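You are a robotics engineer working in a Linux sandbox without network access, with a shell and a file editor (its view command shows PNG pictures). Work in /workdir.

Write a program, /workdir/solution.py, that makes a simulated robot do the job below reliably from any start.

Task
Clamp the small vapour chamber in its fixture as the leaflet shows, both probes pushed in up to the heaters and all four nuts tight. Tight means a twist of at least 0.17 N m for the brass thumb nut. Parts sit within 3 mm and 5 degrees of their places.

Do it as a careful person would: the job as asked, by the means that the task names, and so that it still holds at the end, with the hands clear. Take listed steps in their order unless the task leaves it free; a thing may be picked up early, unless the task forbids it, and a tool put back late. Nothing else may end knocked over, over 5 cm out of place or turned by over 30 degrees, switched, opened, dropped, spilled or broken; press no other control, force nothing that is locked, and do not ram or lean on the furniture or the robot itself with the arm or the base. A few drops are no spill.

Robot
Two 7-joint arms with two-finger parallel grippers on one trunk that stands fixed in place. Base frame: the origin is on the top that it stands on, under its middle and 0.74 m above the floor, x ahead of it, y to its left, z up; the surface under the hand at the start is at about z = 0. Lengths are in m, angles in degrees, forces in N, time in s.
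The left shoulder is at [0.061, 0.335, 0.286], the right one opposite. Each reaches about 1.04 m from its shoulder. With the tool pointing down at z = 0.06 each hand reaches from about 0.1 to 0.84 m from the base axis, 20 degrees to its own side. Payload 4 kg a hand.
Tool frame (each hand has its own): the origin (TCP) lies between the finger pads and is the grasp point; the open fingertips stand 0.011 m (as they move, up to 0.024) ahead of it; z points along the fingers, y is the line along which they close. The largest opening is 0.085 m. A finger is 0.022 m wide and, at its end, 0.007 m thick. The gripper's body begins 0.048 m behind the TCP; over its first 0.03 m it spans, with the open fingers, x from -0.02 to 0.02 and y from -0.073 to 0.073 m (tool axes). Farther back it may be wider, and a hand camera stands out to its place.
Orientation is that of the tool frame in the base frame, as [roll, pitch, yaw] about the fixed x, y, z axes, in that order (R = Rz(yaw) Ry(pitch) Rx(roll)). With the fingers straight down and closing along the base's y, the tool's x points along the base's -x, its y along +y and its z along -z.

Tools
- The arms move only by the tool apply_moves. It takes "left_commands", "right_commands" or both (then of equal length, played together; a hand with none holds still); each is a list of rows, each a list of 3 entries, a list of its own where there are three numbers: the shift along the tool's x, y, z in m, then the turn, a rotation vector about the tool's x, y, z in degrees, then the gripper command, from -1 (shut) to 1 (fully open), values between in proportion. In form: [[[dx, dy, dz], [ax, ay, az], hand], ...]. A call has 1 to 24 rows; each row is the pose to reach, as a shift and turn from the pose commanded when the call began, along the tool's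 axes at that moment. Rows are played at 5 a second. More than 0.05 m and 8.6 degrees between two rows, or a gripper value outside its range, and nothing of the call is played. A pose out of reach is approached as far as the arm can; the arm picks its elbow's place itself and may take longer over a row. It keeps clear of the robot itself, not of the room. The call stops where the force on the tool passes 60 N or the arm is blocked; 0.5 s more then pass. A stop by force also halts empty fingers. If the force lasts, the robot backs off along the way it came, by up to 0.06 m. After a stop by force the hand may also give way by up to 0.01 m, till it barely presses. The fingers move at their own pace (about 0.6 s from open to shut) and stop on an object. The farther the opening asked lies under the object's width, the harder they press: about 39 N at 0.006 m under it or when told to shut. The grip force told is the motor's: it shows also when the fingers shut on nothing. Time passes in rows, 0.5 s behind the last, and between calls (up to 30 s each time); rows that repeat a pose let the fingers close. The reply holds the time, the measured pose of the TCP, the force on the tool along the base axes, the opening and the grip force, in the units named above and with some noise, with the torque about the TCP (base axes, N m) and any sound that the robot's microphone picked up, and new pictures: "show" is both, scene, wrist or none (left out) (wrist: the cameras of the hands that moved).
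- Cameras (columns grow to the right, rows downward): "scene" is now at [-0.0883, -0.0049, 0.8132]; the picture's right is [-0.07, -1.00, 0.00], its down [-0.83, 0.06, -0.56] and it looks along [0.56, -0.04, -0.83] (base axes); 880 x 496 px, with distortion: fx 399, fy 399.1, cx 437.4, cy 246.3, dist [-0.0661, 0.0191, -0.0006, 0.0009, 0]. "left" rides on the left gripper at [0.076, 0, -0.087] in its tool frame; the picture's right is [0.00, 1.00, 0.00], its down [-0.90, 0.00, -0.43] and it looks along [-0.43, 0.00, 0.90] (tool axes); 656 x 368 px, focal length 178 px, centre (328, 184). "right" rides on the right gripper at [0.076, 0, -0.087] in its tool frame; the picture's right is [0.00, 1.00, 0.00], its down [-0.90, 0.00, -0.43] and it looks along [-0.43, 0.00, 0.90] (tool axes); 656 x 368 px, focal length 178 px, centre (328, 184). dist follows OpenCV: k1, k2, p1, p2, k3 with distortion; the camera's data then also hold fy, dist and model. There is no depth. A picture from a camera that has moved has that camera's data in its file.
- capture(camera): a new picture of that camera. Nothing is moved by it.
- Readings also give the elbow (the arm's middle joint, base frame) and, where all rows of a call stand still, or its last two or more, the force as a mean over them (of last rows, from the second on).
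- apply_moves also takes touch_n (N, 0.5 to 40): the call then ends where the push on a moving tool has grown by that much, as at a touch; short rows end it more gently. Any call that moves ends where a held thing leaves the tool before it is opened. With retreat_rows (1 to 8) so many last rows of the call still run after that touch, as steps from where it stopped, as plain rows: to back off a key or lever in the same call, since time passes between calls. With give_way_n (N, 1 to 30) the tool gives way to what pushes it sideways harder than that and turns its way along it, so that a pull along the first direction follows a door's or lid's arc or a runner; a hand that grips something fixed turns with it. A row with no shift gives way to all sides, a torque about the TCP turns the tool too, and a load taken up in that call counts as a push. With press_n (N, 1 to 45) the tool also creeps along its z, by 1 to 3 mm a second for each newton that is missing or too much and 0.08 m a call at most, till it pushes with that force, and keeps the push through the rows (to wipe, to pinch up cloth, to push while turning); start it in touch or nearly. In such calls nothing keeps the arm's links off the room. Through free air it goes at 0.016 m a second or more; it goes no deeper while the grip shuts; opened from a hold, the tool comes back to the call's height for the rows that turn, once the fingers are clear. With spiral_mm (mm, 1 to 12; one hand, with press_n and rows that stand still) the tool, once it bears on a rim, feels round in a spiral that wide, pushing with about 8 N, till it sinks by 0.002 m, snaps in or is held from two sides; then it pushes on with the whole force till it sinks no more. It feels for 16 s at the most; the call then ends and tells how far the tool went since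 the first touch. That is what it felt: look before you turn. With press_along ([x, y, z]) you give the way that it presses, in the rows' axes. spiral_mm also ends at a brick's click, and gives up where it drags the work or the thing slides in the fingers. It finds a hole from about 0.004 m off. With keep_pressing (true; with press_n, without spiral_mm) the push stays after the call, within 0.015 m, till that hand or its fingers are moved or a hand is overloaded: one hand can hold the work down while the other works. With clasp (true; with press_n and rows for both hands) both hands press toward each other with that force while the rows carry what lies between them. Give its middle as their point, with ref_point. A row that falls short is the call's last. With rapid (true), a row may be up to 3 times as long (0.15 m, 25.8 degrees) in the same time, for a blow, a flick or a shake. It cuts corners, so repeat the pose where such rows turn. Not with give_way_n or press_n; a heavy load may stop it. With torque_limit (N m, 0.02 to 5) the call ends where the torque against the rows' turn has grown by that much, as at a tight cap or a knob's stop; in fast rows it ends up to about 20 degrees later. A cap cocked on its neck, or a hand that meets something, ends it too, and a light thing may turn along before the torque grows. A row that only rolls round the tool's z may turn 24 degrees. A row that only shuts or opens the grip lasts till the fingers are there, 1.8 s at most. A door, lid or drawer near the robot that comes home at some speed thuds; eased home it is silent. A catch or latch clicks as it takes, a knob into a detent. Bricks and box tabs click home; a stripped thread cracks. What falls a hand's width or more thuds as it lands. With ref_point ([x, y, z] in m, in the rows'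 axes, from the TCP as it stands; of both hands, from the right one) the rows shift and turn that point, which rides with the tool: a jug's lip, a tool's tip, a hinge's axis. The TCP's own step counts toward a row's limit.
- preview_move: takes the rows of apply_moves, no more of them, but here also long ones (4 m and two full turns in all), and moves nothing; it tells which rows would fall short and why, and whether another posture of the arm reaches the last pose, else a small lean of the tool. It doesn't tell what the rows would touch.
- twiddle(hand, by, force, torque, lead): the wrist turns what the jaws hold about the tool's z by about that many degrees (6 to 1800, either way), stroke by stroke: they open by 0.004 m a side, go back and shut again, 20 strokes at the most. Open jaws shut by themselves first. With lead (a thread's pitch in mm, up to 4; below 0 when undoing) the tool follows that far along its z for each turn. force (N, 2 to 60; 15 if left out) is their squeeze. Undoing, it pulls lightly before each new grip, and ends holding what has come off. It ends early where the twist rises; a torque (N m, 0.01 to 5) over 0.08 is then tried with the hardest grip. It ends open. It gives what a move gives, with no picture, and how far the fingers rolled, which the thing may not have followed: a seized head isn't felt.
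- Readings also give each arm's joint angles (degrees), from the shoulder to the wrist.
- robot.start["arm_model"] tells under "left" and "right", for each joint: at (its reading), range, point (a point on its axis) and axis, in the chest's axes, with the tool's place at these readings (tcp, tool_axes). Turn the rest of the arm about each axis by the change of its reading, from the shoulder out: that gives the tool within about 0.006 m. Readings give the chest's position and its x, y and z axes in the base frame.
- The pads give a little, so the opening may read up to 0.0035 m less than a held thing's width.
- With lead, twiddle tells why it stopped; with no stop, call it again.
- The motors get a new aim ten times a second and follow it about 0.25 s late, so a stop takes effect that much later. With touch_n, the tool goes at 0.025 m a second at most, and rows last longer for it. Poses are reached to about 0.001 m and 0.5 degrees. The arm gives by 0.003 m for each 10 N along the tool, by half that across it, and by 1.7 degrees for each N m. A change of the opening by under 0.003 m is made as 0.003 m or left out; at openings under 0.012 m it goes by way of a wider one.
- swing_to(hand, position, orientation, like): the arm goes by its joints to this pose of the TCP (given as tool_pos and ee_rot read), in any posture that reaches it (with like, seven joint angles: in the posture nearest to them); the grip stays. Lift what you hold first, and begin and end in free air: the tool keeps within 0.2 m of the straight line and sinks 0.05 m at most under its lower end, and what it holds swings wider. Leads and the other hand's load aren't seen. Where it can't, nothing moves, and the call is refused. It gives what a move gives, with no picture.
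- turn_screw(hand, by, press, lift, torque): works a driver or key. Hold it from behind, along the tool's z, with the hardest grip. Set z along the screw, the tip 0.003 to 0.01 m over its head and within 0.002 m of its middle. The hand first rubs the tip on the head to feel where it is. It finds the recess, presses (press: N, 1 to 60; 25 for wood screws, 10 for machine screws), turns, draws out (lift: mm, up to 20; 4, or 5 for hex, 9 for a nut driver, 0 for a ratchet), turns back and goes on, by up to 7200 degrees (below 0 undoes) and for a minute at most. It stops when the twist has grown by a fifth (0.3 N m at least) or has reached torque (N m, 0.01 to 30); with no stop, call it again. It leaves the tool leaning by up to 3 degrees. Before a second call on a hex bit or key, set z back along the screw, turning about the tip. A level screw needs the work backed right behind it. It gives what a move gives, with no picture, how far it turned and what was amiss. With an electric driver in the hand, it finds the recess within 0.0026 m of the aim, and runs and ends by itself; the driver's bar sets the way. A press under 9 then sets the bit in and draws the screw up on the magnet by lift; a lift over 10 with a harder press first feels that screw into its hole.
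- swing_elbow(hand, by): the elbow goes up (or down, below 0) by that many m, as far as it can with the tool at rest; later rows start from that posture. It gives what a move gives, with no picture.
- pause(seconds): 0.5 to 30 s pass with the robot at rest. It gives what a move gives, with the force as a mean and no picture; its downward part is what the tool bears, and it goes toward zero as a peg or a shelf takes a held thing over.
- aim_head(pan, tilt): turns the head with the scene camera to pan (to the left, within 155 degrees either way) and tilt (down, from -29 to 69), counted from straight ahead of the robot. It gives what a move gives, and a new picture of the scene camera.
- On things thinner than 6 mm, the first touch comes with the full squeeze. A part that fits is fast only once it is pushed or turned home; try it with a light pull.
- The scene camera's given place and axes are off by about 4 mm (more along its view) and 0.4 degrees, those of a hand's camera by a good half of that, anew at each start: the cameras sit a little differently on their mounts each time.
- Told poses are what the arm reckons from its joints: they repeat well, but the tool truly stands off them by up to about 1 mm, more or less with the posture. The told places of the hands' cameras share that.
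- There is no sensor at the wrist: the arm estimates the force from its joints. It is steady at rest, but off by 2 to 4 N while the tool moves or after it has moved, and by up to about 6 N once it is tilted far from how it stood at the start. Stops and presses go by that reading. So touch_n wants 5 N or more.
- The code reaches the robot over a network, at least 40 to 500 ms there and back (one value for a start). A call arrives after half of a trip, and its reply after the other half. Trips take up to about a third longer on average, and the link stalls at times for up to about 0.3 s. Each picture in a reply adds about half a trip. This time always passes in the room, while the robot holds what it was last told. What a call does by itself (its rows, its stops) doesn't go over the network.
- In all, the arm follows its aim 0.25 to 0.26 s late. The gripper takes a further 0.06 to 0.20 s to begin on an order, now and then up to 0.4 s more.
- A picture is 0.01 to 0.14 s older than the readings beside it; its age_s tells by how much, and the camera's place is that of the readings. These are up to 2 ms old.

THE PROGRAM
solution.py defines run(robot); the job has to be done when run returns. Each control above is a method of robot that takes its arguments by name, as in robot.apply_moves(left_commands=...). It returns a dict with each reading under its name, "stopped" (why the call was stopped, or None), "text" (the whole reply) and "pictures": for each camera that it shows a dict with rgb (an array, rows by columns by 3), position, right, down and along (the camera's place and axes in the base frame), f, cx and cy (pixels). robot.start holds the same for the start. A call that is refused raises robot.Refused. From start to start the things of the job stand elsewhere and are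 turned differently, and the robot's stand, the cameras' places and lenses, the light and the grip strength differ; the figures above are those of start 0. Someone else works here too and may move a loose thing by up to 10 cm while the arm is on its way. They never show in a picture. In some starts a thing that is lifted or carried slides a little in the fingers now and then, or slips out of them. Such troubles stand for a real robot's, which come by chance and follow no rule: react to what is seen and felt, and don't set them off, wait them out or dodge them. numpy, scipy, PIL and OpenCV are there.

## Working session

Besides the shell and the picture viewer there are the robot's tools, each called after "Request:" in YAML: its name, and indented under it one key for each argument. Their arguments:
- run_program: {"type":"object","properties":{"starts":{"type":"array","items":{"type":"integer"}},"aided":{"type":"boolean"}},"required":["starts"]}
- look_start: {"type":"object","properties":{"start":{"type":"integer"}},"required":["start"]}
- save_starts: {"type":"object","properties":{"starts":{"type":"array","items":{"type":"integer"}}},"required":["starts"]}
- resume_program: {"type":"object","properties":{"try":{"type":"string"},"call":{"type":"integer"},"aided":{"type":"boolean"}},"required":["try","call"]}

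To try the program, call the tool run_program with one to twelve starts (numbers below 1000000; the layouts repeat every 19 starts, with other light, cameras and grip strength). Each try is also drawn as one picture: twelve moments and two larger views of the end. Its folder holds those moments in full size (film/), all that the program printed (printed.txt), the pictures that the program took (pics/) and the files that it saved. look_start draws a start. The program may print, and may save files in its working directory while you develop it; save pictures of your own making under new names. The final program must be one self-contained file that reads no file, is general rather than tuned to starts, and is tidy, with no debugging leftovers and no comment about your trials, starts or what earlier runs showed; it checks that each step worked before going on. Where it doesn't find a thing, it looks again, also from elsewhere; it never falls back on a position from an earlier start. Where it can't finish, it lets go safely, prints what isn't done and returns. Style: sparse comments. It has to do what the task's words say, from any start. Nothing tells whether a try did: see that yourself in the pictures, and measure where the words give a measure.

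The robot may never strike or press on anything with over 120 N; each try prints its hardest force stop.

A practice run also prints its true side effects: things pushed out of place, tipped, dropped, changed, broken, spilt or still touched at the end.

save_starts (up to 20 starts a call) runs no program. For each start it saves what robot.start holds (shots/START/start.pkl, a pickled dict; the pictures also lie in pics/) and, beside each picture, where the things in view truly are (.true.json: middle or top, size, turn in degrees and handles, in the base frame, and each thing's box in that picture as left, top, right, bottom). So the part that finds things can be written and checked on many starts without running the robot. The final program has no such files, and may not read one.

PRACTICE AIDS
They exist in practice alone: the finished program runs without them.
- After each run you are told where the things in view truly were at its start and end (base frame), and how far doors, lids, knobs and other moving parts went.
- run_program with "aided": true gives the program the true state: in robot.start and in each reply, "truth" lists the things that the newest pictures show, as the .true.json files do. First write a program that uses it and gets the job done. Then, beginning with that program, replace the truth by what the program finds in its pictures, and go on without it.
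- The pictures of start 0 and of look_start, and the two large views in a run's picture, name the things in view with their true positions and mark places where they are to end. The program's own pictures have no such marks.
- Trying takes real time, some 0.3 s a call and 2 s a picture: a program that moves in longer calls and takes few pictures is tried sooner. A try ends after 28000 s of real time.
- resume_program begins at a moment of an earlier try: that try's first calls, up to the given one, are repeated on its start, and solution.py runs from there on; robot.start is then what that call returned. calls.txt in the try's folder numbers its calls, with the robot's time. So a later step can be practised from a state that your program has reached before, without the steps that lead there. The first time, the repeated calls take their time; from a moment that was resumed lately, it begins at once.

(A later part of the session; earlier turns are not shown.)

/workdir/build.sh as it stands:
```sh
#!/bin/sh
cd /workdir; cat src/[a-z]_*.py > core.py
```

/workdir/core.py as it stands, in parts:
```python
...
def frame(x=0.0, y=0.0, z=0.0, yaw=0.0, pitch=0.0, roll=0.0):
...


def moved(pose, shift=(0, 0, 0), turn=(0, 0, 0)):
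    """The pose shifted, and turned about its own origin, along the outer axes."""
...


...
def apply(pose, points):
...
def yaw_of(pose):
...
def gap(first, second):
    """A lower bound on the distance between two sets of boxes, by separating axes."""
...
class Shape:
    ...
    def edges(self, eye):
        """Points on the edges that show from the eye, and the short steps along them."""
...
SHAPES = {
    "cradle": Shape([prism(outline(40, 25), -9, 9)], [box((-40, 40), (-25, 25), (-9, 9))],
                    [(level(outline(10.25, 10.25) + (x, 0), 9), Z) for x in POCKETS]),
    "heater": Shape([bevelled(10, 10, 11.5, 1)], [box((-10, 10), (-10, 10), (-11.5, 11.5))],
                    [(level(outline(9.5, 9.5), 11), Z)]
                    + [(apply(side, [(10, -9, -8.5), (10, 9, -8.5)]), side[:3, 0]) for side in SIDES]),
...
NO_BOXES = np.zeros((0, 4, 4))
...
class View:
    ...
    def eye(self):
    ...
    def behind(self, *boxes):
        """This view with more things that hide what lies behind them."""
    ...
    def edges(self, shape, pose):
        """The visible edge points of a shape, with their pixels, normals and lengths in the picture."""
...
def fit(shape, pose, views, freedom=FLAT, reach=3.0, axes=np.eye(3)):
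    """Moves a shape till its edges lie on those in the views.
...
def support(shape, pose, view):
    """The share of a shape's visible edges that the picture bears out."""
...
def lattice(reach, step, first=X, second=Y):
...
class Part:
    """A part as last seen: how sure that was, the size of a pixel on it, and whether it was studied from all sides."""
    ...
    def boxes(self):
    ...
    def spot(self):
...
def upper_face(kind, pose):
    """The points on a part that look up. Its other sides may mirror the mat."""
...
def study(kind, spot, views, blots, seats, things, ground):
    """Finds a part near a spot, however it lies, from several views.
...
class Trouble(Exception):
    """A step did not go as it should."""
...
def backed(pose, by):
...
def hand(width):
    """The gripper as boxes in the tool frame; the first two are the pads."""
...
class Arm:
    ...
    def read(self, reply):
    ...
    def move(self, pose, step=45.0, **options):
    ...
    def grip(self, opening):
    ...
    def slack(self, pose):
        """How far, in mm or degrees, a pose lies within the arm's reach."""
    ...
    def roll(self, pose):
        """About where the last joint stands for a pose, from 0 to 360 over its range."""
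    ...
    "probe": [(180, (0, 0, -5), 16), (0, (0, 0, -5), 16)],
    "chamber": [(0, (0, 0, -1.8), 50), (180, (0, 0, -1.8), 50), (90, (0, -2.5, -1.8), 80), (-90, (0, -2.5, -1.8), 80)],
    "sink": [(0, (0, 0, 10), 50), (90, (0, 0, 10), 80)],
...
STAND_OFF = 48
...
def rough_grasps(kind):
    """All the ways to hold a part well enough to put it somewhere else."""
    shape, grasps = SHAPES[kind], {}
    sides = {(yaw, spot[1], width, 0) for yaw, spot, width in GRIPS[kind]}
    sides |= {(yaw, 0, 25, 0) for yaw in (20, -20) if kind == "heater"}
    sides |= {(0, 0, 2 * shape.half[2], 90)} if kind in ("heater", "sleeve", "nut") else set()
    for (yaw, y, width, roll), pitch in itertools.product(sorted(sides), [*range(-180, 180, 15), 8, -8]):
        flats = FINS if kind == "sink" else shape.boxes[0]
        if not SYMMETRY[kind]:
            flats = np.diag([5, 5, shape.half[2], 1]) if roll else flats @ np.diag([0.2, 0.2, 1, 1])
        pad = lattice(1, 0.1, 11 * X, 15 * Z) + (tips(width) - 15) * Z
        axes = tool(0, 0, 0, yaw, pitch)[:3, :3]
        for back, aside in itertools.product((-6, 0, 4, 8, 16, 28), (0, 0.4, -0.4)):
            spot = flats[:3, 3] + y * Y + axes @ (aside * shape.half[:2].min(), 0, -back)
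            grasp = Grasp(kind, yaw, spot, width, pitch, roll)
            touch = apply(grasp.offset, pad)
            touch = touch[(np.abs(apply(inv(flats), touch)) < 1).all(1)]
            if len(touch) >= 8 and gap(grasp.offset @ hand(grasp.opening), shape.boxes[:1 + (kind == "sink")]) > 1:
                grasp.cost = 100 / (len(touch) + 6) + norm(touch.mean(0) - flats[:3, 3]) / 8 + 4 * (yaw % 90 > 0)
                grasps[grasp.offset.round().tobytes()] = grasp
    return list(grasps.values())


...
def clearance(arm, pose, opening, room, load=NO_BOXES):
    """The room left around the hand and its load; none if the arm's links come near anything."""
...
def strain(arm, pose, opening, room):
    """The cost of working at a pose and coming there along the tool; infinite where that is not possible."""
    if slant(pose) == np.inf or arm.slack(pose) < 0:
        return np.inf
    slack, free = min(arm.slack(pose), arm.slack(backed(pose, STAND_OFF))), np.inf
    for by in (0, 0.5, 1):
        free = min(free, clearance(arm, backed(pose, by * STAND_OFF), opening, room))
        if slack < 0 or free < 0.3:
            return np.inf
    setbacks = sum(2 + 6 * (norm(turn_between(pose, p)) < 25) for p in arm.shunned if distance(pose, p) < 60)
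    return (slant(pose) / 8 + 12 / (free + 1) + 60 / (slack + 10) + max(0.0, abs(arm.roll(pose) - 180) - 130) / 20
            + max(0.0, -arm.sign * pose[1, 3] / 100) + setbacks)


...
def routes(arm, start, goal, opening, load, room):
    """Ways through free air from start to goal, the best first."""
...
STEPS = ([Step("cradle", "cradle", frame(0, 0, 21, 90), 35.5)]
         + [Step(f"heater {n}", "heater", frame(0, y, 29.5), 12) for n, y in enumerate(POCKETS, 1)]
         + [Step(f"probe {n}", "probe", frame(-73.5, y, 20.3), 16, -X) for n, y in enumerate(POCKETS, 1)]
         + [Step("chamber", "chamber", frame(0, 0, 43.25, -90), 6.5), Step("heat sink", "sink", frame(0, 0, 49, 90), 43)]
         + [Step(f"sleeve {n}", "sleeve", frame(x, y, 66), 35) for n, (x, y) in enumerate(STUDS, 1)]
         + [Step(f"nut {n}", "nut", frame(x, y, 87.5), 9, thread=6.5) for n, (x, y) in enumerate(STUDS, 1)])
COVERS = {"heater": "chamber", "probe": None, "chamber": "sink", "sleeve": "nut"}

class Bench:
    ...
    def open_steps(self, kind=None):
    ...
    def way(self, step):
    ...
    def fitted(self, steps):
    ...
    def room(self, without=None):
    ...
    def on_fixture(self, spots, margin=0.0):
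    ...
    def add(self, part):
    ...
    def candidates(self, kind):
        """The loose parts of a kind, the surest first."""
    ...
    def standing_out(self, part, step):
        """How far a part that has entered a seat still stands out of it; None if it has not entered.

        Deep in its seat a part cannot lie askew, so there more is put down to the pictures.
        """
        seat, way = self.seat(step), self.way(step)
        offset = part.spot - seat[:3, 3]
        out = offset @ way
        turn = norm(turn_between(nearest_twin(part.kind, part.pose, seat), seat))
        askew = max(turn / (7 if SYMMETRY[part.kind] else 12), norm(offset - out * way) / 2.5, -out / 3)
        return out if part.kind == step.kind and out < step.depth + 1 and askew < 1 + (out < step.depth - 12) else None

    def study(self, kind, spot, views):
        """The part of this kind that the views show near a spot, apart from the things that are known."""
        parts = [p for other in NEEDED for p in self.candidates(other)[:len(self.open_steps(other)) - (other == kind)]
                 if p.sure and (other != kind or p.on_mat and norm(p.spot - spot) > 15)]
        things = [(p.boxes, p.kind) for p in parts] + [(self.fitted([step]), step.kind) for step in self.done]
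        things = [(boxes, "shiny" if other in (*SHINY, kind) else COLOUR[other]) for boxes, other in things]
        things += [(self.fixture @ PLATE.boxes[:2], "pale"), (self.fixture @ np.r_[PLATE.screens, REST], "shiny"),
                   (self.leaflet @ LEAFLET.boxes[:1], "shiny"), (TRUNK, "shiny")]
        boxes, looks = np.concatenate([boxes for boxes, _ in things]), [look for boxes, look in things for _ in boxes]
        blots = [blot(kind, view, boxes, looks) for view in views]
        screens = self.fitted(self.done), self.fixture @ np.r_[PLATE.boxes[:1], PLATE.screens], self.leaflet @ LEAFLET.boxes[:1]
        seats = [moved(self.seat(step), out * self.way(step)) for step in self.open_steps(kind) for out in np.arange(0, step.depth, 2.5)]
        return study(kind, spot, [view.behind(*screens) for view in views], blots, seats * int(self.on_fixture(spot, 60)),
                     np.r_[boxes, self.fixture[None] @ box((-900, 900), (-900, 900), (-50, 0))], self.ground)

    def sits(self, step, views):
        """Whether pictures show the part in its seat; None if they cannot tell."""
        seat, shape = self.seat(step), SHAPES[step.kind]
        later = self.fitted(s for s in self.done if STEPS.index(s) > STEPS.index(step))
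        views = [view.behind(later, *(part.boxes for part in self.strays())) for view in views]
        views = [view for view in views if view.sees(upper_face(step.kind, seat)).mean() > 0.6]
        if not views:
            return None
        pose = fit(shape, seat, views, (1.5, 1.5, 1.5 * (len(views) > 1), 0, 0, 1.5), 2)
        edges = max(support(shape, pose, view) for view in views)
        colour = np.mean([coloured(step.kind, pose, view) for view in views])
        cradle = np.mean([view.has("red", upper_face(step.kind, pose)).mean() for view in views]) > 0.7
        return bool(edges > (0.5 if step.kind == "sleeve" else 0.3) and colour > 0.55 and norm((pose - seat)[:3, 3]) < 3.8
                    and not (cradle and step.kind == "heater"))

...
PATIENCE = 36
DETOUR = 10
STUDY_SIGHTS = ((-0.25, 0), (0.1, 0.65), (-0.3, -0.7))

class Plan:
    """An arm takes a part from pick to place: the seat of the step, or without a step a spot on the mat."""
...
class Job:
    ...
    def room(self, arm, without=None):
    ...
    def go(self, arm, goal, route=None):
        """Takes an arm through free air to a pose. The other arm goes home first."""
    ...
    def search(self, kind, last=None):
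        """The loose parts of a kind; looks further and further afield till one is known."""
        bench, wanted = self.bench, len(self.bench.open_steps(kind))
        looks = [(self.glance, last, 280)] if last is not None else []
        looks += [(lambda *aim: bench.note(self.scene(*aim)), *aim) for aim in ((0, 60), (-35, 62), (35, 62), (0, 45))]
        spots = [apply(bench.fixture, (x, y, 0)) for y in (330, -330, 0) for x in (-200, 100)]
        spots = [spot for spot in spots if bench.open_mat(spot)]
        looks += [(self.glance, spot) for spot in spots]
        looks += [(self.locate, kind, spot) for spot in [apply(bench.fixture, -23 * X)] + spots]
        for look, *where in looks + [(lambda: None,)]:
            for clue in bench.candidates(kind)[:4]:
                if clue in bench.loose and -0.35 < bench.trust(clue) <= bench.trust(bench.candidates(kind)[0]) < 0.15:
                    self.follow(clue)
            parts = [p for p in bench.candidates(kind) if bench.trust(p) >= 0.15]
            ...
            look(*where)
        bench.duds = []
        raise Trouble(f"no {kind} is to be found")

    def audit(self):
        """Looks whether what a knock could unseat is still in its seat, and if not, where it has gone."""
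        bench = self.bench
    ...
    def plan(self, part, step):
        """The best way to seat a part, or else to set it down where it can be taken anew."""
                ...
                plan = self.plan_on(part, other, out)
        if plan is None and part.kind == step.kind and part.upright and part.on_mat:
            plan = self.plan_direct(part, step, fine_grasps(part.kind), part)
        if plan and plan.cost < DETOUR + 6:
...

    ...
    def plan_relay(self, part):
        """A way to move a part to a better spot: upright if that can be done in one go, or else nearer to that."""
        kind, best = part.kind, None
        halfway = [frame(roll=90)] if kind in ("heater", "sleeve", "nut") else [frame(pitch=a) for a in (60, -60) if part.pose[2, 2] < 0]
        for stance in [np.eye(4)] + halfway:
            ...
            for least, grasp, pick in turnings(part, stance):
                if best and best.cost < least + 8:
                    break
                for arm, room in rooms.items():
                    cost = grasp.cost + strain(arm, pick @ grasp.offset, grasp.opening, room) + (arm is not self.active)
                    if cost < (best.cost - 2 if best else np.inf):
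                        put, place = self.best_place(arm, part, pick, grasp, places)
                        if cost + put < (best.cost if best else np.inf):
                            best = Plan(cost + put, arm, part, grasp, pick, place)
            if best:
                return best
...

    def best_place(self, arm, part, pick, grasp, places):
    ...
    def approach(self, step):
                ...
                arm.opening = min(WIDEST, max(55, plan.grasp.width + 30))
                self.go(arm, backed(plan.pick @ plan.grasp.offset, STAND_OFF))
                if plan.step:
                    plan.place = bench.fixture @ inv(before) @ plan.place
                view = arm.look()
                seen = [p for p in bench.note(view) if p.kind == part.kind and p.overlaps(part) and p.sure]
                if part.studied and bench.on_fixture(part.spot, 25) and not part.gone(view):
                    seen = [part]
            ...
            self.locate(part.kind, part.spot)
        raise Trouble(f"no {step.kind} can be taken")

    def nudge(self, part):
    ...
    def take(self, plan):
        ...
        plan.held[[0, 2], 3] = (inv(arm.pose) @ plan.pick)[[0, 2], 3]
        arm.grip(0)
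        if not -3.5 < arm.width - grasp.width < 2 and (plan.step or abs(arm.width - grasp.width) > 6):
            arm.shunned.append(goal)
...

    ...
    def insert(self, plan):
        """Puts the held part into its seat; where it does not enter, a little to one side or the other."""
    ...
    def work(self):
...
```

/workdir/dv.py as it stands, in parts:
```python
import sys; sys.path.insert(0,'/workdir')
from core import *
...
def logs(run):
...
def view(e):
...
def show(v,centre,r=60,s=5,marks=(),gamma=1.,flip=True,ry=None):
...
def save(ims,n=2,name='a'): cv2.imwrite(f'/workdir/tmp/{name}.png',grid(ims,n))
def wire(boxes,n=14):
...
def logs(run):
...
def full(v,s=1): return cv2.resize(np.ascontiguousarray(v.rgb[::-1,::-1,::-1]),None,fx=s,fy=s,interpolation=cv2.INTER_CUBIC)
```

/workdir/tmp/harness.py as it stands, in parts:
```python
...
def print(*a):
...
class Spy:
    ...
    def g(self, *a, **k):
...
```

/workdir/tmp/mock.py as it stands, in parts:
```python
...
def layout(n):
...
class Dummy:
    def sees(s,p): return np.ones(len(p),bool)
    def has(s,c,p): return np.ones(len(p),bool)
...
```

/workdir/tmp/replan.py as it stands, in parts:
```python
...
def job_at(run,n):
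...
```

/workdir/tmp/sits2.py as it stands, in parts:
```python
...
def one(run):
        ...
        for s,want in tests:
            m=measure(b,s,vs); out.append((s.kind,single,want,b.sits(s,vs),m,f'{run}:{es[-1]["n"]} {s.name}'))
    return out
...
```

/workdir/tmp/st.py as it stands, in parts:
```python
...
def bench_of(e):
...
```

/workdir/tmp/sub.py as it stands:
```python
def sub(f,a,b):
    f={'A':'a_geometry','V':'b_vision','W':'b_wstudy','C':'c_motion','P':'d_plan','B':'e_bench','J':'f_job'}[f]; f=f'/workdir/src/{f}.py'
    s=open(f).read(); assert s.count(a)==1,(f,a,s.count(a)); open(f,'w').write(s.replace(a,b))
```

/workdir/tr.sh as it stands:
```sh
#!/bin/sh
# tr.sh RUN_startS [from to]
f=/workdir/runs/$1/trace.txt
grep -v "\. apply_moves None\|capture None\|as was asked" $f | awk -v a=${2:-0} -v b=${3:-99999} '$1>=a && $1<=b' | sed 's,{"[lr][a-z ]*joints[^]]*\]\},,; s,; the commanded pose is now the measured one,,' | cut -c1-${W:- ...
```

```bash
cd /workdir; W=330 ./tr.sh 023_start2 410 476 | grep -v swing_to | head -14; python3 - <<'EOF'
import sys; sys.path.insert(0,'/workdir')
from dv import *
L=[e for e in logs('023_start2') if 410<e['n']<445]
ims=[]
for e in L:
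    T=[t for t in e['truth'] or [] if 'chamber' in t['name']]
    print(e['n'],e['tag'],e['tool'][:3,3],[(t['centre'],t['turn'] if 'turn' in t else '',t['tilt']) for t in T], e['plan'] and (e['plan']['pick'][:3,3],round(yaw_of(e['plan']['pick']),1), (e['plan']['pick']@inv(e['plan']['held']))[:3,3]))
e=L[0]; v=view(e); P=e['plan']['pick']; g=P@inv(e['plan']['held'])
save([show(v,P[:3,3],90,5,[v.edges(SHAPES['chamber'],P)[0],wire(g@hand(85)[:2])])],1)
EOF
```

```text
 410  604.3 plan <L c7.5 chamber[430.1 214.6   2.2] y-83 t0 s0.82 p1.0 w80 t0,0 via[287.4 190.4   2.9]y-90t0> 
 422  625.4   . apply_moves stopped in row 1 (left hand): the force on the tool passed its limit at 60 N (the readings are from after the stop) {'stops so far': '1, the hardest at 60 N'} [0.4317, 0.2128, 0.0285] [1.4, 1.8, 10.4] [0.31, 0.11, -0.09] 0.0173
 422  625.4 TROUBLE in take the fingers closed to 17 mm on the chamber
 422  625.4 PRINT Trying again: the fingers closed to 17 mm on the chamber.
 435  637.9 study chamber [434.4 213.1  17.4] F[ 62. 187.   2.]t0 s0.91 TRUTH [ 62. 187.   1.]t0 cpu4
 435  637.9 plan <L c9.8 chamber[431.3 202.9   2.8] y-83 t0 s0.86 p1.3S w80 t0,0 via[286.8 190.7   2.8]y0t0> 
 446  660.8 take w79.9 held [-0.  -0.4 -0.4  0.   0.   0. ] j[ 14.  40.  -6. 117.  10.  24. 144.] 
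 450  669.6 feel [ 0.  -0.3 -6.3 -0.2  0.1  0. ] F[ 1.2 -1.5 -1.9] 
 463  682.8 study chamber [286.8 190.7   2.8] F[-76. 182.   2.]t0 s0.88 TRUTH [-76. 180.   1.]t0 cpu4
 463  682.8 set_down . cpu5
 463  682.8 plan <L c4.4 chamber[286.6 189.7   2.8] y0 t0 s0.85 p1.3S w50 t0,0 chamber> 
 473  699.7 take w50.0 held [-0.   0.  -0.7  0.   0.   0. ] j[ 46.  33.  20. 141. -51.  13.  21.] 
 476  706.8 TROUBLE in go the part has slipped out of the fingers
 476  706.8 PRINT Trying again: the part has slipped out of the fingers.
416 approach/do/build/work [426.5 213.8  61.4] [([0.432, 0.208, 0.002], '', 0)] (array([430.09, 214.64,   2.25]), np.float64(-82.8), array([427.61, 214.33,  13.24]))
429 look_at/views_of/locate/release [412.7 213.4 130.6] [([0.432, 0.198, 0.002], '', 0)] (array([431.42, 214.19,   2.78]), np.float64(-83.6), array([428.75, 213.89,  13.88]))
432 look_at/views_of/locate/release [336.4 354.1 131.3] [([0.432, 0.198, 0.002], '', 0)] (array([431.42, 214.19,   2.78]), np.float64(-83.6), array([428.75, 213.89,  13.88]))
435 look_at/views_of/locate/release [423.4  60.8 130.1] [([0.432, 0.198, 0.002], '', 0)] (array([431.42, 214.19,   2.78]), np.float64(-83.6), array([428.75, 213.89,  13.88]))
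439 approach/do/build/work [428.1 202.3  61. ] [([0.432, 0.198, 0.002], '', 0)] (array([431.26, 202.87,   2.78]), np.float64(-83.4), array([428.78, 202.58,  13.76]))
```

View /workdir/tmp/a.png

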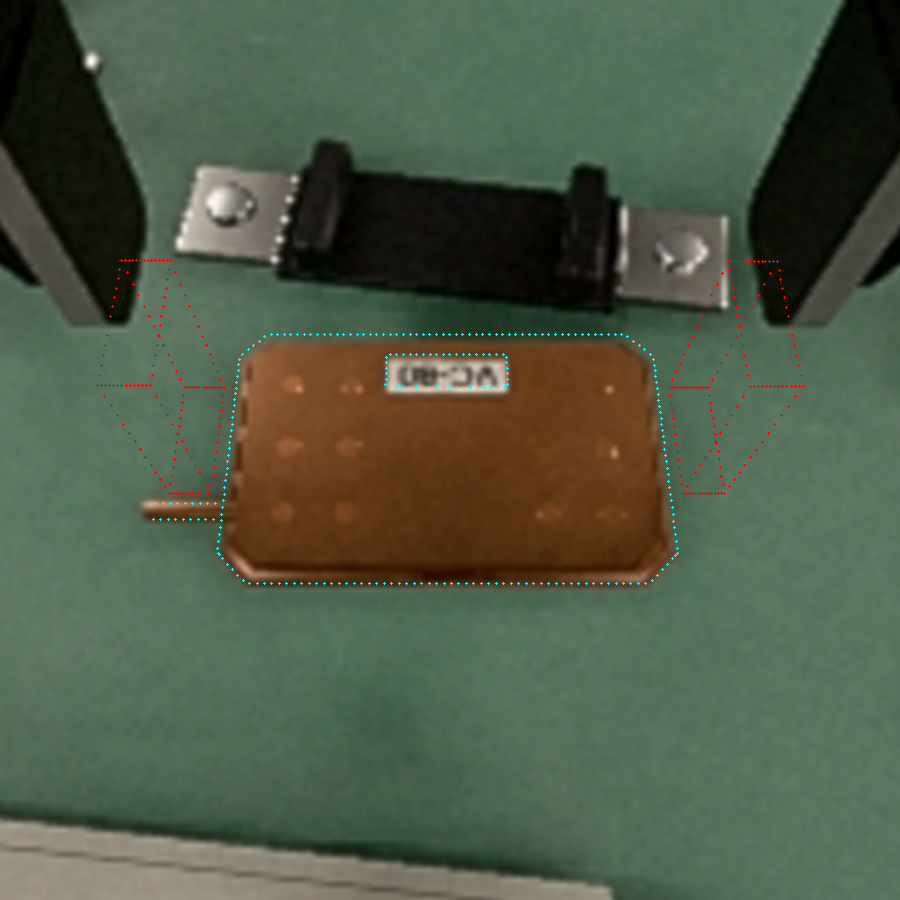

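```bash
cd /workdir; cat > tmp/x1.py <<'EOF'
import sys; sys.path.insert(0,"/workdir"); sys.path.insert(0,"/workdir/tmp")
from replan import *
j=job_at('023_start11',539); b=j.bench
for a in j.arms: a.aim=a.pose=a.home; a.joints=np.array([0,20,0,90,0,60,a.sign*(180-a.roll(a.home))])
p=b.candidates('sleeve')[0]; q=j.plan(p,b.open_steps('sleeve')[0]); arm=q.arm; j.active=arm
g=q.pick@q.grasp.offset; s=backed(g,STAND_OFF); room=j.room(arm)
print(arm.side,q.cost,g[:3,3],g[:3,2],arm.slack(g),arm.slack(s),arm.roll(s))
for op in (26,40,55): print(op,clearance(arm,s,op,room),[round(clearance(arm,moved(s,u*Z),op,room)) for u in range(10,200,20)],[round(arm.slack(moved(s,u*Z))) for u in range(10,200,20)])
print(len(list(itertools.islice(routes(arm,arm.aim,s,55,NO_BOXES,room),5))))
EOF
python3 tmp/x1.py; grep PREVIEW runs/023_start11/trace.txt | tail -3
```

```text
left 24.754035143473892 [ 282.59 -109.96   31.33] [ 0.22  0.5  -0.84] 75.0 72.87634182365099 118.86593983408287
26 9.258649155948149 [7, 4, 2, 1, -1, -3, -4, -6, -7, -9] [73, 68, 61, 54, 47, 40, 32, 24, 16, 7]
40 9.258649155948149 [7, 4, 2, 1, -1, -3, -4, -6, -7, -9] [73, 68, 61, 54, 47, 40, 32, 24, 16, 7]
55 9.258649155948149 [7, 4, 2, 1, -1, -3, -4, -6, -7, -9] [73, 68, 61, 54, 47, 40, 32, 24, 16, 7]
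0
```

```bash
cd /workdir; cat tmp/mock.py; cat tmp/strays.py
```

```text
import sys; sys.path.insert(0,'/workdir')
from dv import *
import core, time
def layout(n):
    f=f'/workdir/tmp/lay{n}.pkl'
    if os.path.exists(f): return pickle.load(open(f,'rb'))
    best=None; parts={}
    for k in (n,n+19,n+38):
        s=pickle.load(open(f'/workdir/shots/{k}/start.pkl','rb')); v=View(s['pictures']['scene'])
        poses,sure=find_fixture(v); L=[find_leaflet(v,p) for p in poses]; i=int(L[1][1]>L[0][1])
        if best is None or sure>best[0]: best=(sure,poses[i],L[i][0])
        for g in glob.glob(f'/workdir/shots/{k}/pics/*.true.json'):
            t=json.load(open(g)); t=t if isinstance(t,list) else t.get('things',t)
            for kind,P,_ in truths(dict(truth=t)):
                if kind in NEEDED: parts[(kind,tuple(np.round(P[:2,3]/25)))]=(kind,P)
    out=[]
    for kind,P in parts.values():
        if all(distance(P,Q)>15 for _,Q in out): out.append((kind,at_height(P,SHAPES[kind].half[2]) if kind!='chamber' else P))
    r=(best[1],best[2],out); pickle.dump(r,open(f,'wb')); return r
class Fake:
    class Refused(Exception): pass
    def __init__(s,n):
        s.start=pickle.load(open(f'/workdir/shots/{n}/start.pkl','rb')); s.state=dict(s.start); s.t=0; s.job=None; s.path=[]
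        s.P={d:Arm(s,d).pose for d in ('left','right')}
    def reply(s,d):
        P=s.P[d]; arm=s.job.arms[d=='right']
        s.state.update({d+'_tool_pos':P[:3,3]/1e3,d+'_ee_rot':Rotation.from_matrix(P[:3,:3]).as_euler('xyz',degrees=True),'stopped':None,'text':'rose to the torque',
          d+'_joint angles':[0,20,0,90,0,60,arm.sign*(180-arm.roll(P))]}); return dict(s.state)
    def apply_moves(s,**k):
        d='left' if 'left_commands' in k else 'right'; P0=s.P[d]; last=P0
        for sh,tu,g in k[d+'_commands']:
            P=P0@moved(np.eye(4),np.multiply(sh,1e3),tu); assert norm((P-last)[:3,3])<50.01 and norm(turn_between(P,last))<8.6,(norm((P-last)[:3,3]),norm(turn_between(P,last)))
            last=P; s.t+=.2; s.path.append((d,P,s.job.arms[d=='right'].holding))
        s.P[d]=last; s.t+=.7; w=(g+1)*42.5; s.state[d+'_gripper_width']=(w if w>1 else s.plan.grasp.width)/1e3; return s.reply(d)
    def preview_move(s,**k): return {}
    def twiddle(s,hand,**k): s.state[hand+'_gripper_width']=.033; return s.reply(hand)
    def swing_to(s,hand,position,orientation,like): print('SWING'); s.P[hand]=frame(*np.multiply(position,1e3),*orientation[::-1]); return s.reply(hand)
class Dummy:
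    def sees(s,p): return np.ones(len(p),bool)
    def has(s,c,p): return np.ones(len(p),bool)
def look(arm): d=Dummy(); d.tool=arm.pose; return d
Arm.look=look; Bench.note=lambda s,v:list(s.loose); Bench.sits=lambda *a:True; Job.check_hold=lambda *a:None; core.fit=lambda shape,pose,*a,**k:pose; Part.gone=lambda *a:False
Job.locate=lambda s,kind,spot:print('LOCATE',kind,spot)
take=Job.take
def t2(s,plan):
    s.robot.plan=plan
    if not plan.step or plan.cost>22 or VERBOSE: print('  ',plan.part.kind,plan.part.spot[:2].round(),plan.arm.side,'cost %.1f'%plan.cost,'tilt',slant(plan.pick@plan.grasp.offset).round(),slant(plan.place@plan.grasp.offset).round(),'w',plan.grasp.width,'to',plan.step.name if plan.step else plan.place[:3,3].round(),'rows',len(plan.route))
    take(s,plan)
Job.take=t2; VERBOSE=0
def make(n):
    F,Lf,parts=layout(n); r=Fake(n); j=Job(r); r.job=j
    for arm in j.arms: arm.move(at_height(arm.aim,SAFE_HEIGHT))
    for arm in j.arms: j.go(arm,arm.home)
    j.park(); j.bench=Bench(F,Lf,[(0,0)]+[a.shoulder[:2] for a in j.arms]); j.bench.bare[:]=True; j.bench.loose=[Part(k,P) for k,P in parts]
    return j
if __name__=='__main__':
  for n in map(int,sys.argv[1:]):
    t=time.process_time(); j=make(n); print('layout',n,len(j.bench.loose))
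    try:
        for arm in j.arms:
            vs=[]
            for h in (300,220,220): vs.append(j.look_at(arm,apply(j.bench.fixture,-23*X),h,unlike=vs))
        j.build(); print('   audit views',len(j.views_of(apply(j.bench.fixture, (-23, 0, 40)), 200, STUDY_SIGHTS))); j.park()
    except Trouble as e: print('FAILED',e)
    print('   robot',round(j.robot.t),'cpu',round(time.process_time()-t)); pickle.dump((j.robot.path,j.bench.fixture,j.bench.leaflet),open(f'/workdir/tmp/path{n}.pkl','wb'))
"""planner on synthetic stray poses: strays.py LAYOUT N kind.."""
import sys; sys.path.insert(0,'/workdir'); sys.path.insert(0,'/workdir/tmp')
from mock import *
rng=np.random.default_rng(int(sys.argv[1]))
def drop(kind,R,xy,things):
    P=moved(R,(*xy,130)); B=SHAPES[kind].boxes
    while P[2,3]-rest_height(kind,P)>0.3 and (g:=gap(P@B,things))>0.2: P=moved(P,-min(max(g,.3),P[2,3]-rest_height(kind,P))*Z)
    return P
def stable(kind,P,things):
    low=P[2,3]-rest_height(kind,P); pts=P[:3,3]+level(circle(3,6),0); pts[:,2]=low-1.2
    return low<.5 or all((np.abs(inv(things)@np.r_[p,1])[:,:3]<1).all(1).any() for p in pts)
def sample(kind,b,things):
    while 1:
        R=frame(yaw=rng.uniform(0,360),roll=rng.choice(STANCES[kind]))
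        if kind in('sleeve','nut','heater','probe'):
            xy=rng.uniform((-110,-105),(65,105)); h=rng.choice([12,12,30,53,77,0]); P=moved(R,(*xy,h+rest_height(kind,R)+.3))
            if gap(P@SHAPES[kind].boxes,things)>-1 and stable(kind,P,things): return P
        else:
            R=frame(yaw=90+rng.normal(0,25))@frame(roll=rng.normal(0,14),pitch=rng.normal(0,14)); P=drop(kind,R,rng.normal((-10,0),25),things)
            return P
for kind in sys.argv[3:]:
    j=make(int(sys.argv[1])); b=j.bench; first=b.open_steps(kind)[0]; b.done=STEPS[:STEPS.index(first)+(NEEDED[kind]>1)]
    for s in b.done: b.loose.remove(b.candidates(s.kind)[0])
    b.loose.remove(b.candidates(kind)[0]); things=inv(b.fixture)@np.r_[b.fixture@PLATE.boxes,b.fitted(b.done)]; res=[]; t=time.process_time()
    for n in range(int(sys.argv[2])):
        P=sample(kind,b,things); p=Part(kind,b.fixture@P,.7,studied=True); b.loose.append(p); q=j.plan(p,b.open_steps(kind)[0]); why='NONE'
        if q:
            why=''
            if not q.entered:
                goal=q.pick@q.grasp.offset
                if j.route(q.arm,moved(goal,LIFT*Z),j.hover(q),q.grasp.width,q.held@p.shape.boxes,p) is None: why='NOROUTE'
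        if why: res.append(f'{why}{P[:3,3].round().astype(int).tolist()}y{yaw_of(P):.0f}t{np.degrees(np.arccos(P[2,2].clip(-1,1))):.0f}'.replace(' ',''))
        b.loose.remove(p)
    print(kind,len(res),'of',sys.argv[2],'cpu',round(time.process_time()-t),' '.join(res),flush=True)
```

```bash
cd /workdir; cat > tmp/x1.py <<'EOF'
import sys; sys.path.insert(0,'/workdir')
from dv import *
L=[e for e in logs('023_start13') if 270<e['n']<=306 and ('locate' in e['tag'] or e['tag'].startswith('do/'))]
ims=[]
for e in L:
    v=view(e); F=e['fixture']; print(e['n'],e['tag'])
    ims.append(show(v,apply(F,(-40,0,25)),55,4))
save(ims,3)
EOF
python3 tmp/x1.py
```

```text
276 look_at/views_of/locate/do
279 look_at/views_of/locate/do
282 look_at/views_of/locate/do
305 do/build/work/run
```

View /workdir/tmp/a.png

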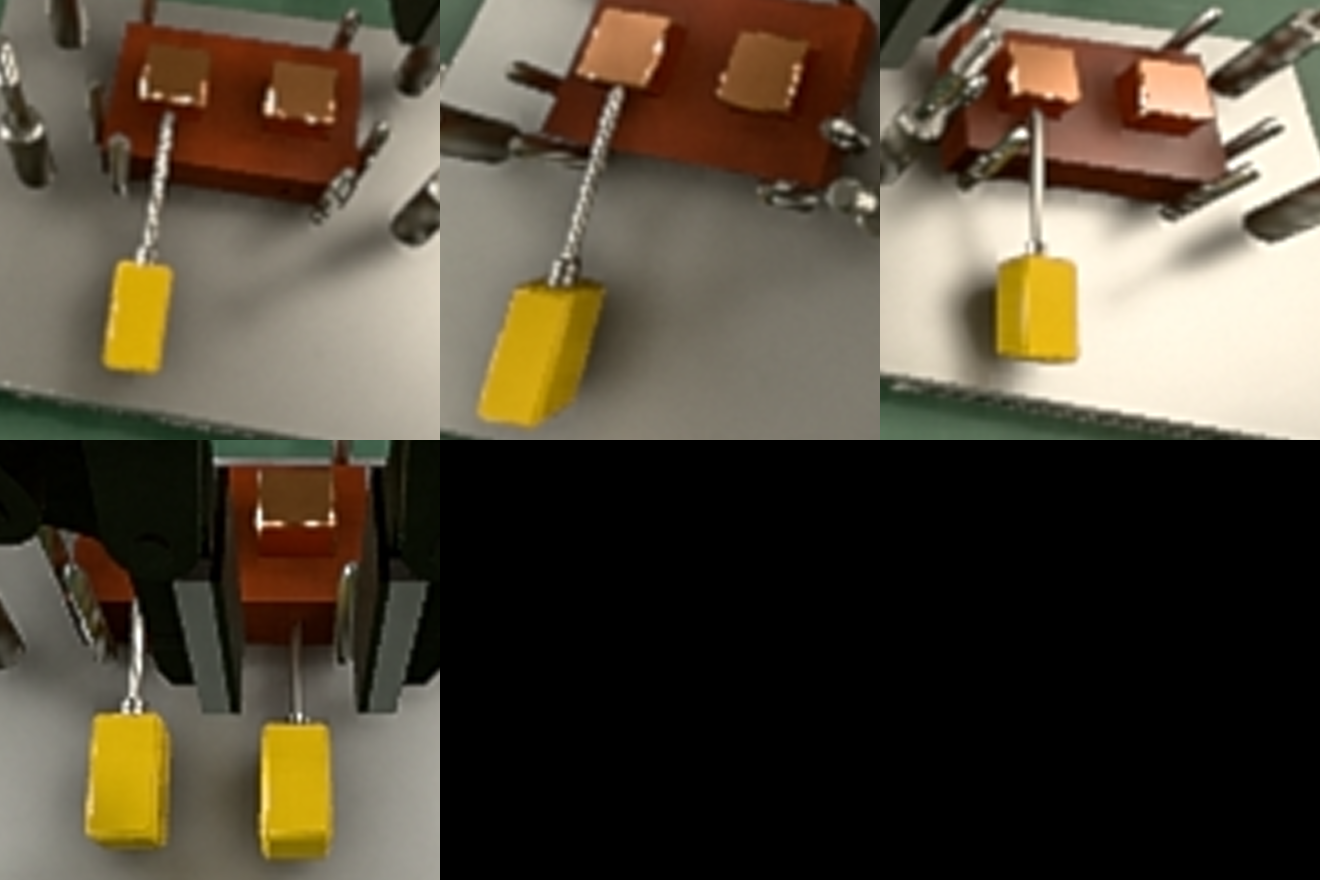

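```bash
cd /workdir; cat > tmp/e1.py <<'EOF'
import sys; sys.path.insert(0,'/workdir/tmp')
from sub import sub
sub('P','''(90, (0, -2.5, -1.8), 80), (-90, (0, -2.5, -1.8), 80)]''','''(90, (0, -5.5, -1.8), 80), (-90, (0, -5.5, -1.8), 80)]''')
sub('P','''shape.boxes[:1 + (kind == "sink")]) > 1:''','''shape.boxes) > 1:''')
sub('P','''    for by in (0, 0.5, 1):
        free = min(free, clearance(arm, backed(pose, by * STAND_OFF), opening, room))
        if slack < 0 or free < 0.3:
            return np.inf
''','''    for by, up in ((0, 0), (0.5, 0), (1, 0), (1, 120)):
        free = min(free, clearance(arm, moved(backed(pose, by * STAND_OFF), up * Z), opening, room))
        if slack < 0 or free < 0.3:
            return np.inf
''')
sub('J','''        arm.grip(0)
''','''        arm.grip(grasp.width - 14 if grasp.width > 30 else 0)
''')
sub('J','''        if plan is None and part.kind == step.kind and part.upright and part.on_mat:
''','''        if plan is None and part.kind == step.kind and part.upright and part.on_mat and gap(part.boxes, self.bench.room(part)) > -1:
''')
sub('J','''        kind, best = part.kind, None
''','''        kind, best, bound = part.kind, None, HOPELESS
''')
sub('J','''                if best and best.cost < least + 8:
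''','''                if bound < least + 8:
''')
sub('J','''                    if cost < (best.cost - 2 if best else np.inf):
                        put, place = self.best_place(arm, part, pick, grasp, places)
                        if cost + put < (best.cost if best else np.inf):
                            best = Plan(cost + put, arm, part, grasp, pick, place)
''','''                    if cost < bound - 2:
                        put, place = self.best_place(arm, part, pick, grasp, places)
                        if cost + put < bound:
                            best, bound = Plan(cost + put, arm, part, grasp, pick, place), cost + put
''')
sub('J','''DETOUR = 10
''','''DETOUR, HOPELESS = 10, 48
''')
sub('J','''                self.go(arm, backed(plan.pick @ plan.grasp.offset, STAND_OFF))
''','''                try:
                    self.go(arm, backed(plan.pick @ plan.grasp.offset, STAND_OFF))
                except Trouble as trouble:
                    print(f"Trying otherwise: {trouble}.")
                    continue
''')
sub('J','''        raise Trouble(f"no {step.kind} can be taken")
''','''        self.start_afresh()
        raise Trouble(f"no {step.kind} can be taken")

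    def start_afresh(self):
        """Forgets the false sightings and the poses that did not work."""
        self.bench.duds = []
        for arm in self.arms:
            arm.shunned = []
''')
sub('J','''                bench.duds = []
                for arm in self.arms:
                    arm.shunned = []

    def retighten''','''                self.start_afresh()

    def retighten''')
sub('B','''(out < step.depth - 12)''','''(out < step.depth - 20)''')
sub('B','''        seats = [moved(self.seat(step), out * self.way(step)) for step in self.open_steps(kind) for out in np.arange(0, step.depth, 2.5)]
        return study(kind, spot, [view.behind(*screens) for view in views], blots, seats * int(self.on_fixture(spot, 60)),
''','''        views = [view.behind(*screens) for view in views]
        seats = [moved(self.seat(step), out * self.way(step)) @ (RIDING if self.rides(step, views) else np.eye(4))
                 for step in self.open_steps(kind) for out in np.arange(0, step.depth, 2.5)]
        return study(kind, spot, views, blots, seats * int(self.on_fixture(spot, 60)),
''')
sub('B','''    def sits(self,''','''    def rides(self, step, views):
        """Whether the needle of a probe shows on top of the cradle, where it should run inside."""
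        strip = apply(self.seat(step), lattice(1, 0.25, 3 * X, 2.5 * Y) + (53, 0, 10.5))
        bare = [view.has("red", strip).mean() for view in views if view.sees(strip).all()]
        return step.kind == "probe" and max(bare, default=1) < 0.8

    def sits(self,''')
sub('B','''        pose = fit(shape, seat, views, (1.5, 1.5, 1.5 * (len(views) > 1), 0, 0, 1.5), 2)
''','''        poses = [fit(shape, moved(seat, out * self.way(step)), views, (1.5, 1.5, 1.5 * (len(views) > 1), 0, 0, 1.5), 2)
                 for out in ((0, 3, 6, 9) if step.kind == "probe" else (0,))]
        pose = max(poses, key=lambda p: sum(support(shape, p, view) for view in views))
        out = (pose - seat)[:3, 3] @ self.way(step)
''')
sub('B''','''                    and not (cradle and step.kind == "heater"))''','''                    and not (step.kind == "heater" and cradle or step.kind == "probe" and out > 2 or self.rides(step, views)))''')
sub('B','''COVERS = {''','''RIDING = frame(z=2.7, pitch=-10)
COVERS = {''')
s=open('/workdir/tmp/mock.py').read()
s=s.replace("Job.locate=lambda s,kind,spot:print('LOCATE',kind,spot)","""def loc(s,kind,spot):
    print('LOCATE',kind,spot.round()); pl=getattr(s.robot,'plan',None)
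    if pl and pl.part.kind==kind and not pl.step and norm(pl.place[:3,3]-spot)<1: s.bench.add(Part(kind,pl.place,.9,studied=True))
    else: s.bench.add(Part(kind,[P for k,P in layout(s.robot.n)[2] if k==kind][0],.9,studied=True))
Job.locate=loc
def push(s,plan,aside=(0,0,0)): plan.arm.move(plan.place@inv(plan.held)); return True
Job.push=push; Job.audit=lambda s:setattr(s,'disturbed',False)""").replace("s.t=0; s.job=None","s.t=0; s.n=n; s.job=None").replace("(w if w>1 else s.plan.grasp.width)","(w if w>1 and not (hasattr(s,'plan') and abs(w-s.plan.grasp.width+14)<.01) else s.plan.grasp.width)")
open('/workdir/tmp/mock.py','w').write(s)
EOF
sed -i "s/sub('B''','''/sub('B','''/" tmp/e1.py; python3 tmp/e1.py; sh build.sh
cat > tmp/probes.py <<'EOF'
import sys; sys.path.insert(0,"/workdir"); sys.path.insert(0,"/workdir/tmp")
from st import *
from multiprocessing import Pool
def one(run):
    L=[e for e in logs(run) if e['file']]; out=[]
    groups=[[e for e in g][:3] for k,g in itertools.groupby(L,lambda e:'audit' in e['tag'] and 'locate' not in e['tag']) if k]+[[e] for e in L if e['tag'].startswith('do/') and e['plan']['kind']=='probe']
    for es in groups:
        b=bench_of(es[-1]); vs=[view(e) for e in es]
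        for s in [s for s in STEPS if s.kind=='probe' and (s in b.done if len(es)>1 else s.name==es[0]['plan']['step'])]:
            seat=b.seat(s); shape=SHAPES['probe']; T=[apply(inv(seat),np.array(t['centre'])*1e3)-(24,0,0) for e in es for t in e['truth'] or [] if 'probe' in t['name']]
            T=min(T,key=norm,default=np.full(3,np.nan))
            later=b.fitted(x for x in b.done if STEPS.index(x)>STEPS.index(s)); ws=[v.behind(later) for v in vs]; ws=[v for v in ws if v.sees(upper_face('probe',seat)).mean()>.6]
            if not ws: continue
            poses=[fit(shape,moved(seat,o*b.way(s)),ws,(1.5,1.5,1.5*(len(ws)>1),0,0,1.5),2) for o in (0,3,6,9)]; pose=max(poses,key=lambda p:sum(support(shape,p,v) for v in ws))
            strip=apply(seat,lattice(1,.25,3*X,2.5*Y)+(53,0,10.5))
            out.append((f'{run}:{es[-1]["n"]} {s.name}',len(es),b.sits(s,vs),round(float((pose-seat)[:3,3]@b.way(s)),1),T.round(),[round(float(v.has('red',strip).mean()),2) for v in ws if v.sees(strip).all()]))
    return out
if __name__=='__main__':
    with Pool(2) as p: R=sum(p.map(one,sys.argv[1:]),[])
    for n in (1,3):
        o=[r[3] for r in R if (r[1]>1)==(n>1) and norm(r[4])<2]; print(n,len(o),np.percentile(o,[0,5,50,95,100]),'strip seen',sum(bool(r[5]) for r in R if (r[1]>1)==(n>1)))
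    for r in R:
        if not r[2] or not norm(r[4])<2.3 or min(r[5],default=1)<.9: print(*r)
EOF
OMP_NUM_THREADS=1 python3 tmp/probes.py $(ls runs | grep -E "^0(19|21|23)"); OMP_NUM_THREADS=1 python3 tmp/st2.py -v 023_start13:282
```

```text
1 39 [-1.4  -1.12  2.7   7.42 10.5 ] strip seen 39
3 73 [-2.2  -1.34 -0.2   1.38  2.1 ] strip seen 9
019_start0:202 probe 1 1 False 6.6 [ 0.  1. -1.] [0.0]
019_start0:223 probe 2 1 False 7.1 [ 0.  1. -1.] [0.0]
019_start1:183 probe 1 1 False -0.4 [ 0.  1. -0.] [0.0]
019_start1:205 probe 2 1 False -0.3 [ 0. -0. -0.] [0.0]
019_start12:129 probe 1 1 False 6.1 [ 1.  1. -0.] [0.16]
019_start12:152 probe 2 1 False 10.5 [ 1.  1. -0.] [0.17]
019_start14:120 probe 1 1 False 6.6 [ 0. -0. -1.] [0.0]
019_start14:139 probe 2 1 False 0.5 [ 0.  1. -1.] [0.0]
019_start15:154 probe 1 1 False -0.5 [1. 0. 0.] [0.0]
019_start15:181 probe 2 1 False -1.1 [ 1.  1. -1.] [0.19]
019_start16:156 probe 1 1 False 7.1 [ 1.  0. -1.] [0.0]
019_start16:179 probe 2 1 False 7.0 [-1.  1. -1.] [0.0]
019_start17:325 probe 2 3 False 2.1 [ 1.  0. -1.] []
019_start17:199 probe 1 1 False 7.0 [ 0.  0. -0.] [0.0]
019_start17:224 probe 2 1 False -1.4 [ 1.  0. -1.] [0.22]
019_start18:129 probe 1 1 False -0.7 [ 1. -0. -1.] [0.0]
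019_start18:150 probe 2 1 False -1.0 [ 1. -0. -1.] [0.0]
019_start3:123 probe 1 1 False 6.8 [ 1. -1.  0.] [1.0]
019_start4:636 probe 2 3 False 2.0 [ 1.  0. -1.] []
019_start4:167 probe 1 1 False 6.9 [ 1.  0. -1.] [0.17]
019_start4:189 probe 2 1 False -0.6 [ 1.  1. -1.] [0.0]
019_start8:193 probe 1 1 False 7.4 [-0. -1. -0.] [0.17]
019_start8:215 probe 2 1 False -0.4 [-0. -0. -1.] [0.0]
019_start9:146 probe 1 1 False -1.3 [ 1. -0. -1.] [0.0]
019_start9:167 probe 2 1 False 2.7 [ 1.  1. -1.] [0.04]
021_start13:123 probe 1 1 False 6.5 [ 1. -1. -1.] [0.0]
021_start2:267 probe 1 1 False -0.7 [ 1. -0. -1.] [0.0]
021_start7:400 probe 1 3 True 1.2 [ 0. -0. -1.] [0.0, 1.0, 1.0]
021_start7:1046 probe 1 3 True 1.3 [nan nan nan] []
021_start7:1046 probe 2 3 True 0.6 [nan nan nan] []
021_start7:319 probe 1 1 False -0.4 [ 0. -0. -1.] [0.05]
021_start7:425 probe 2 1 False -0.8 [ 0. -0. -1.] [0.16]
021_start8:263 probe 1 1 False 7.0 [ 0. -1. -0.] [0.14]
021_start8:290 probe 2 1 False -0.5 [-0. -0. -1.] [0.05]
023_start11:315 probe 1 3 True -0.4 [ 1. -1.  0.] [0.47, 1.0, 1.0]
023_start11:187 probe 1 1 False 6.6 [ 1. -1.  0.] [0.49]
023_start11:337 probe 2 1 False -0.4 [1. 0. 0.] [0.04]
023_start13:451 probe 1 3 True -1.5 [nan nan nan] []
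023_start13:451 probe 2 3 True -0.9 [nan nan nan] []
023_start13:566 probe 1 3 True -1.2 [ 1. -0.  6.] []
023_start13:703 probe 1 3 True -1.7 [0. 0. 7.] []
023_start13:703 probe 2 3 False 4.4 [-5.  2. -0.] []
023_start13:872 probe 1 3 True -1.6 [0. 0. 7.] []
023_start13:872 probe 2 3 False 3.5 [-5.  2. -0.] []
023_start13:1037 probe 1 3 True -2.2 [ 1. -0.  6.] []
023_start13:1037 probe 2 3 False 4.1 [-4.  2. -1.] []
023_start13:1204 probe 1 3 True -1.8 [0. 0. 7.] []
023_start13:1204 probe 2 3 False 3.6 [-5.  2. -0.] []
023_start13:305 probe 2 1 False -0.4 [ 1. -0. -1.] [0.0]
023_start2:732 probe 1 3 False 13.1 [-13.  -1.  -1.] [0.07, 1.0, 0.6]
023_start2:732 probe 2 3 False 13.0 [-13.  -0.  -1.] [0.99, 1.0, 0.64]
023_start2:846 probe 1 3 False 12.9 [-13.  -2.  -1.] []
023_start2:846 probe 2 3 False 13.9 [-13.  -1.  -1.] []
023_start2:902 probe 1 3 False 11.2 [-13.  -2.  -1.] []
023_start2:902 probe 2 3 False 11.2 [-13.  -1.  -1.] []
023_start2:1459 probe 1 3 False 8.8 [-39.   4.   5.] []
023_start2:1459 probe 2 3 None 3.5 [-41.  -5.  -6.] []
023_start2:278 probe 1 1 False 7.6 [ 1. -0. -1.] [0.0]
023_start2:410 probe 2 1 False -0.2 [ 1.  1. -1.] [0.0]
023_start6:347 probe 1 1 False 7.1 [ 1. -1. -0.] [0.0]
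023_start6:369 probe 2 1 False 6.8 [ 1.  0. -0.] [0.0]
023_start7:406 probe 1 3 True 1.8 [ 0. -0. -0.] [0.0, 0.75, 1.0]
023_start7:700 probe 1 3 True 0.1 [nan nan nan] []
023_start7:700 probe 2 3 True 0.2 [nan nan nan] []
023_start7:824 probe 1 3 True 0.6 [nan nan nan] []
023_start7:824 probe 2 3 True 0.2 [nan nan nan] []
023_start7:337 probe 1 1 False 6.4 [ 1. -0. -1.] [0.17]
023_start7:424 probe 2 1 False 7.1 [ 0.  1. -0.] [0.12]
023_13:282 probe s0.74 F[-49.  20.  26.] t13 | F[-48.  20.  27.] t10 3s
0 bad of 1
```

```bash
cd /workdir; cat > tmp/e1.py <<'EOF'
import sys; sys.path.insert(0,'/workdir/tmp')
from sub import sub
sub('B','''bare = [view.has("red", strip).mean() for''','''bare = [(view.has("red", strip) | view.has("copper", strip)).mean() for''')
sub('B','''if step.kind == "probe" else (0,))]''','''if step.kind == "probe" and len(views) > 1 else (0,))]''')
sub('B','''out > 2 or''','''out > 2.6 or''')
s=open('/workdir/tmp/probes.py').read()
s=s.replace("v.has('red',strip).mean()","(v.has('red',strip)|v.has('copper',strip)).mean()").replace("for o in (0,3,6,9)]","for o in ((0,3,6,9) if len(ws)>1 else (0,))]").replace("if not r[2] or not norm(r[4])<2.3 or min(r[5],default=1)<.9","if (not r[2])!=(norm(r[4])>2.3) or max(r[5],default=1)<.95")
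open('/workdir/tmp/probes.py','w').write(s)
EOF
python3 tmp/e1.py; sh build.sh; OMP_NUM_THREADS=1 python3 tmp/probes.py $(ls runs | grep -E "^0(19|21|23)"); python3 - <<'EOF'
import sys; sys.path.insert(0,"/workdir"); sys.path.insert(0,"/workdir/tmp")
from st import *
L=[e for e in logs('023_start13') if 270<e['n']<=282]
b=bench_of(L[-1]); strip=apply(b.seat(STEPS[3]),lattice(1,.25,3*X,2.5*Y)+(53,0,10.5))
print([(v.has('red',strip)|v.has('copper',strip)).mean() for v in map(view,L)])
EOF
```

```text
1 39 [-1.4  -1.31 -0.6  -0.2   0.5 ] strip seen 39
3 73 [-2.2  -1.34 -0.2   1.38  2.1 ] strip seen 9
023_start13:566 probe 1 3 True -1.2 [ 1. -0.  6.] []
023_start13:703 probe 1 3 True -1.7 [0. 0. 7.] []
023_start13:872 probe 1 3 True -1.6 [0. 0. 7.] []
023_start13:1037 probe 1 3 True -2.2 [ 1. -0.  6.] []
023_start13:1204 probe 1 3 True -1.8 [0. 0. 7.] []
[np.float64(0.43209876543209874), np.float64(0.35802469135802467), np.float64(0.2345679012345679)]
```

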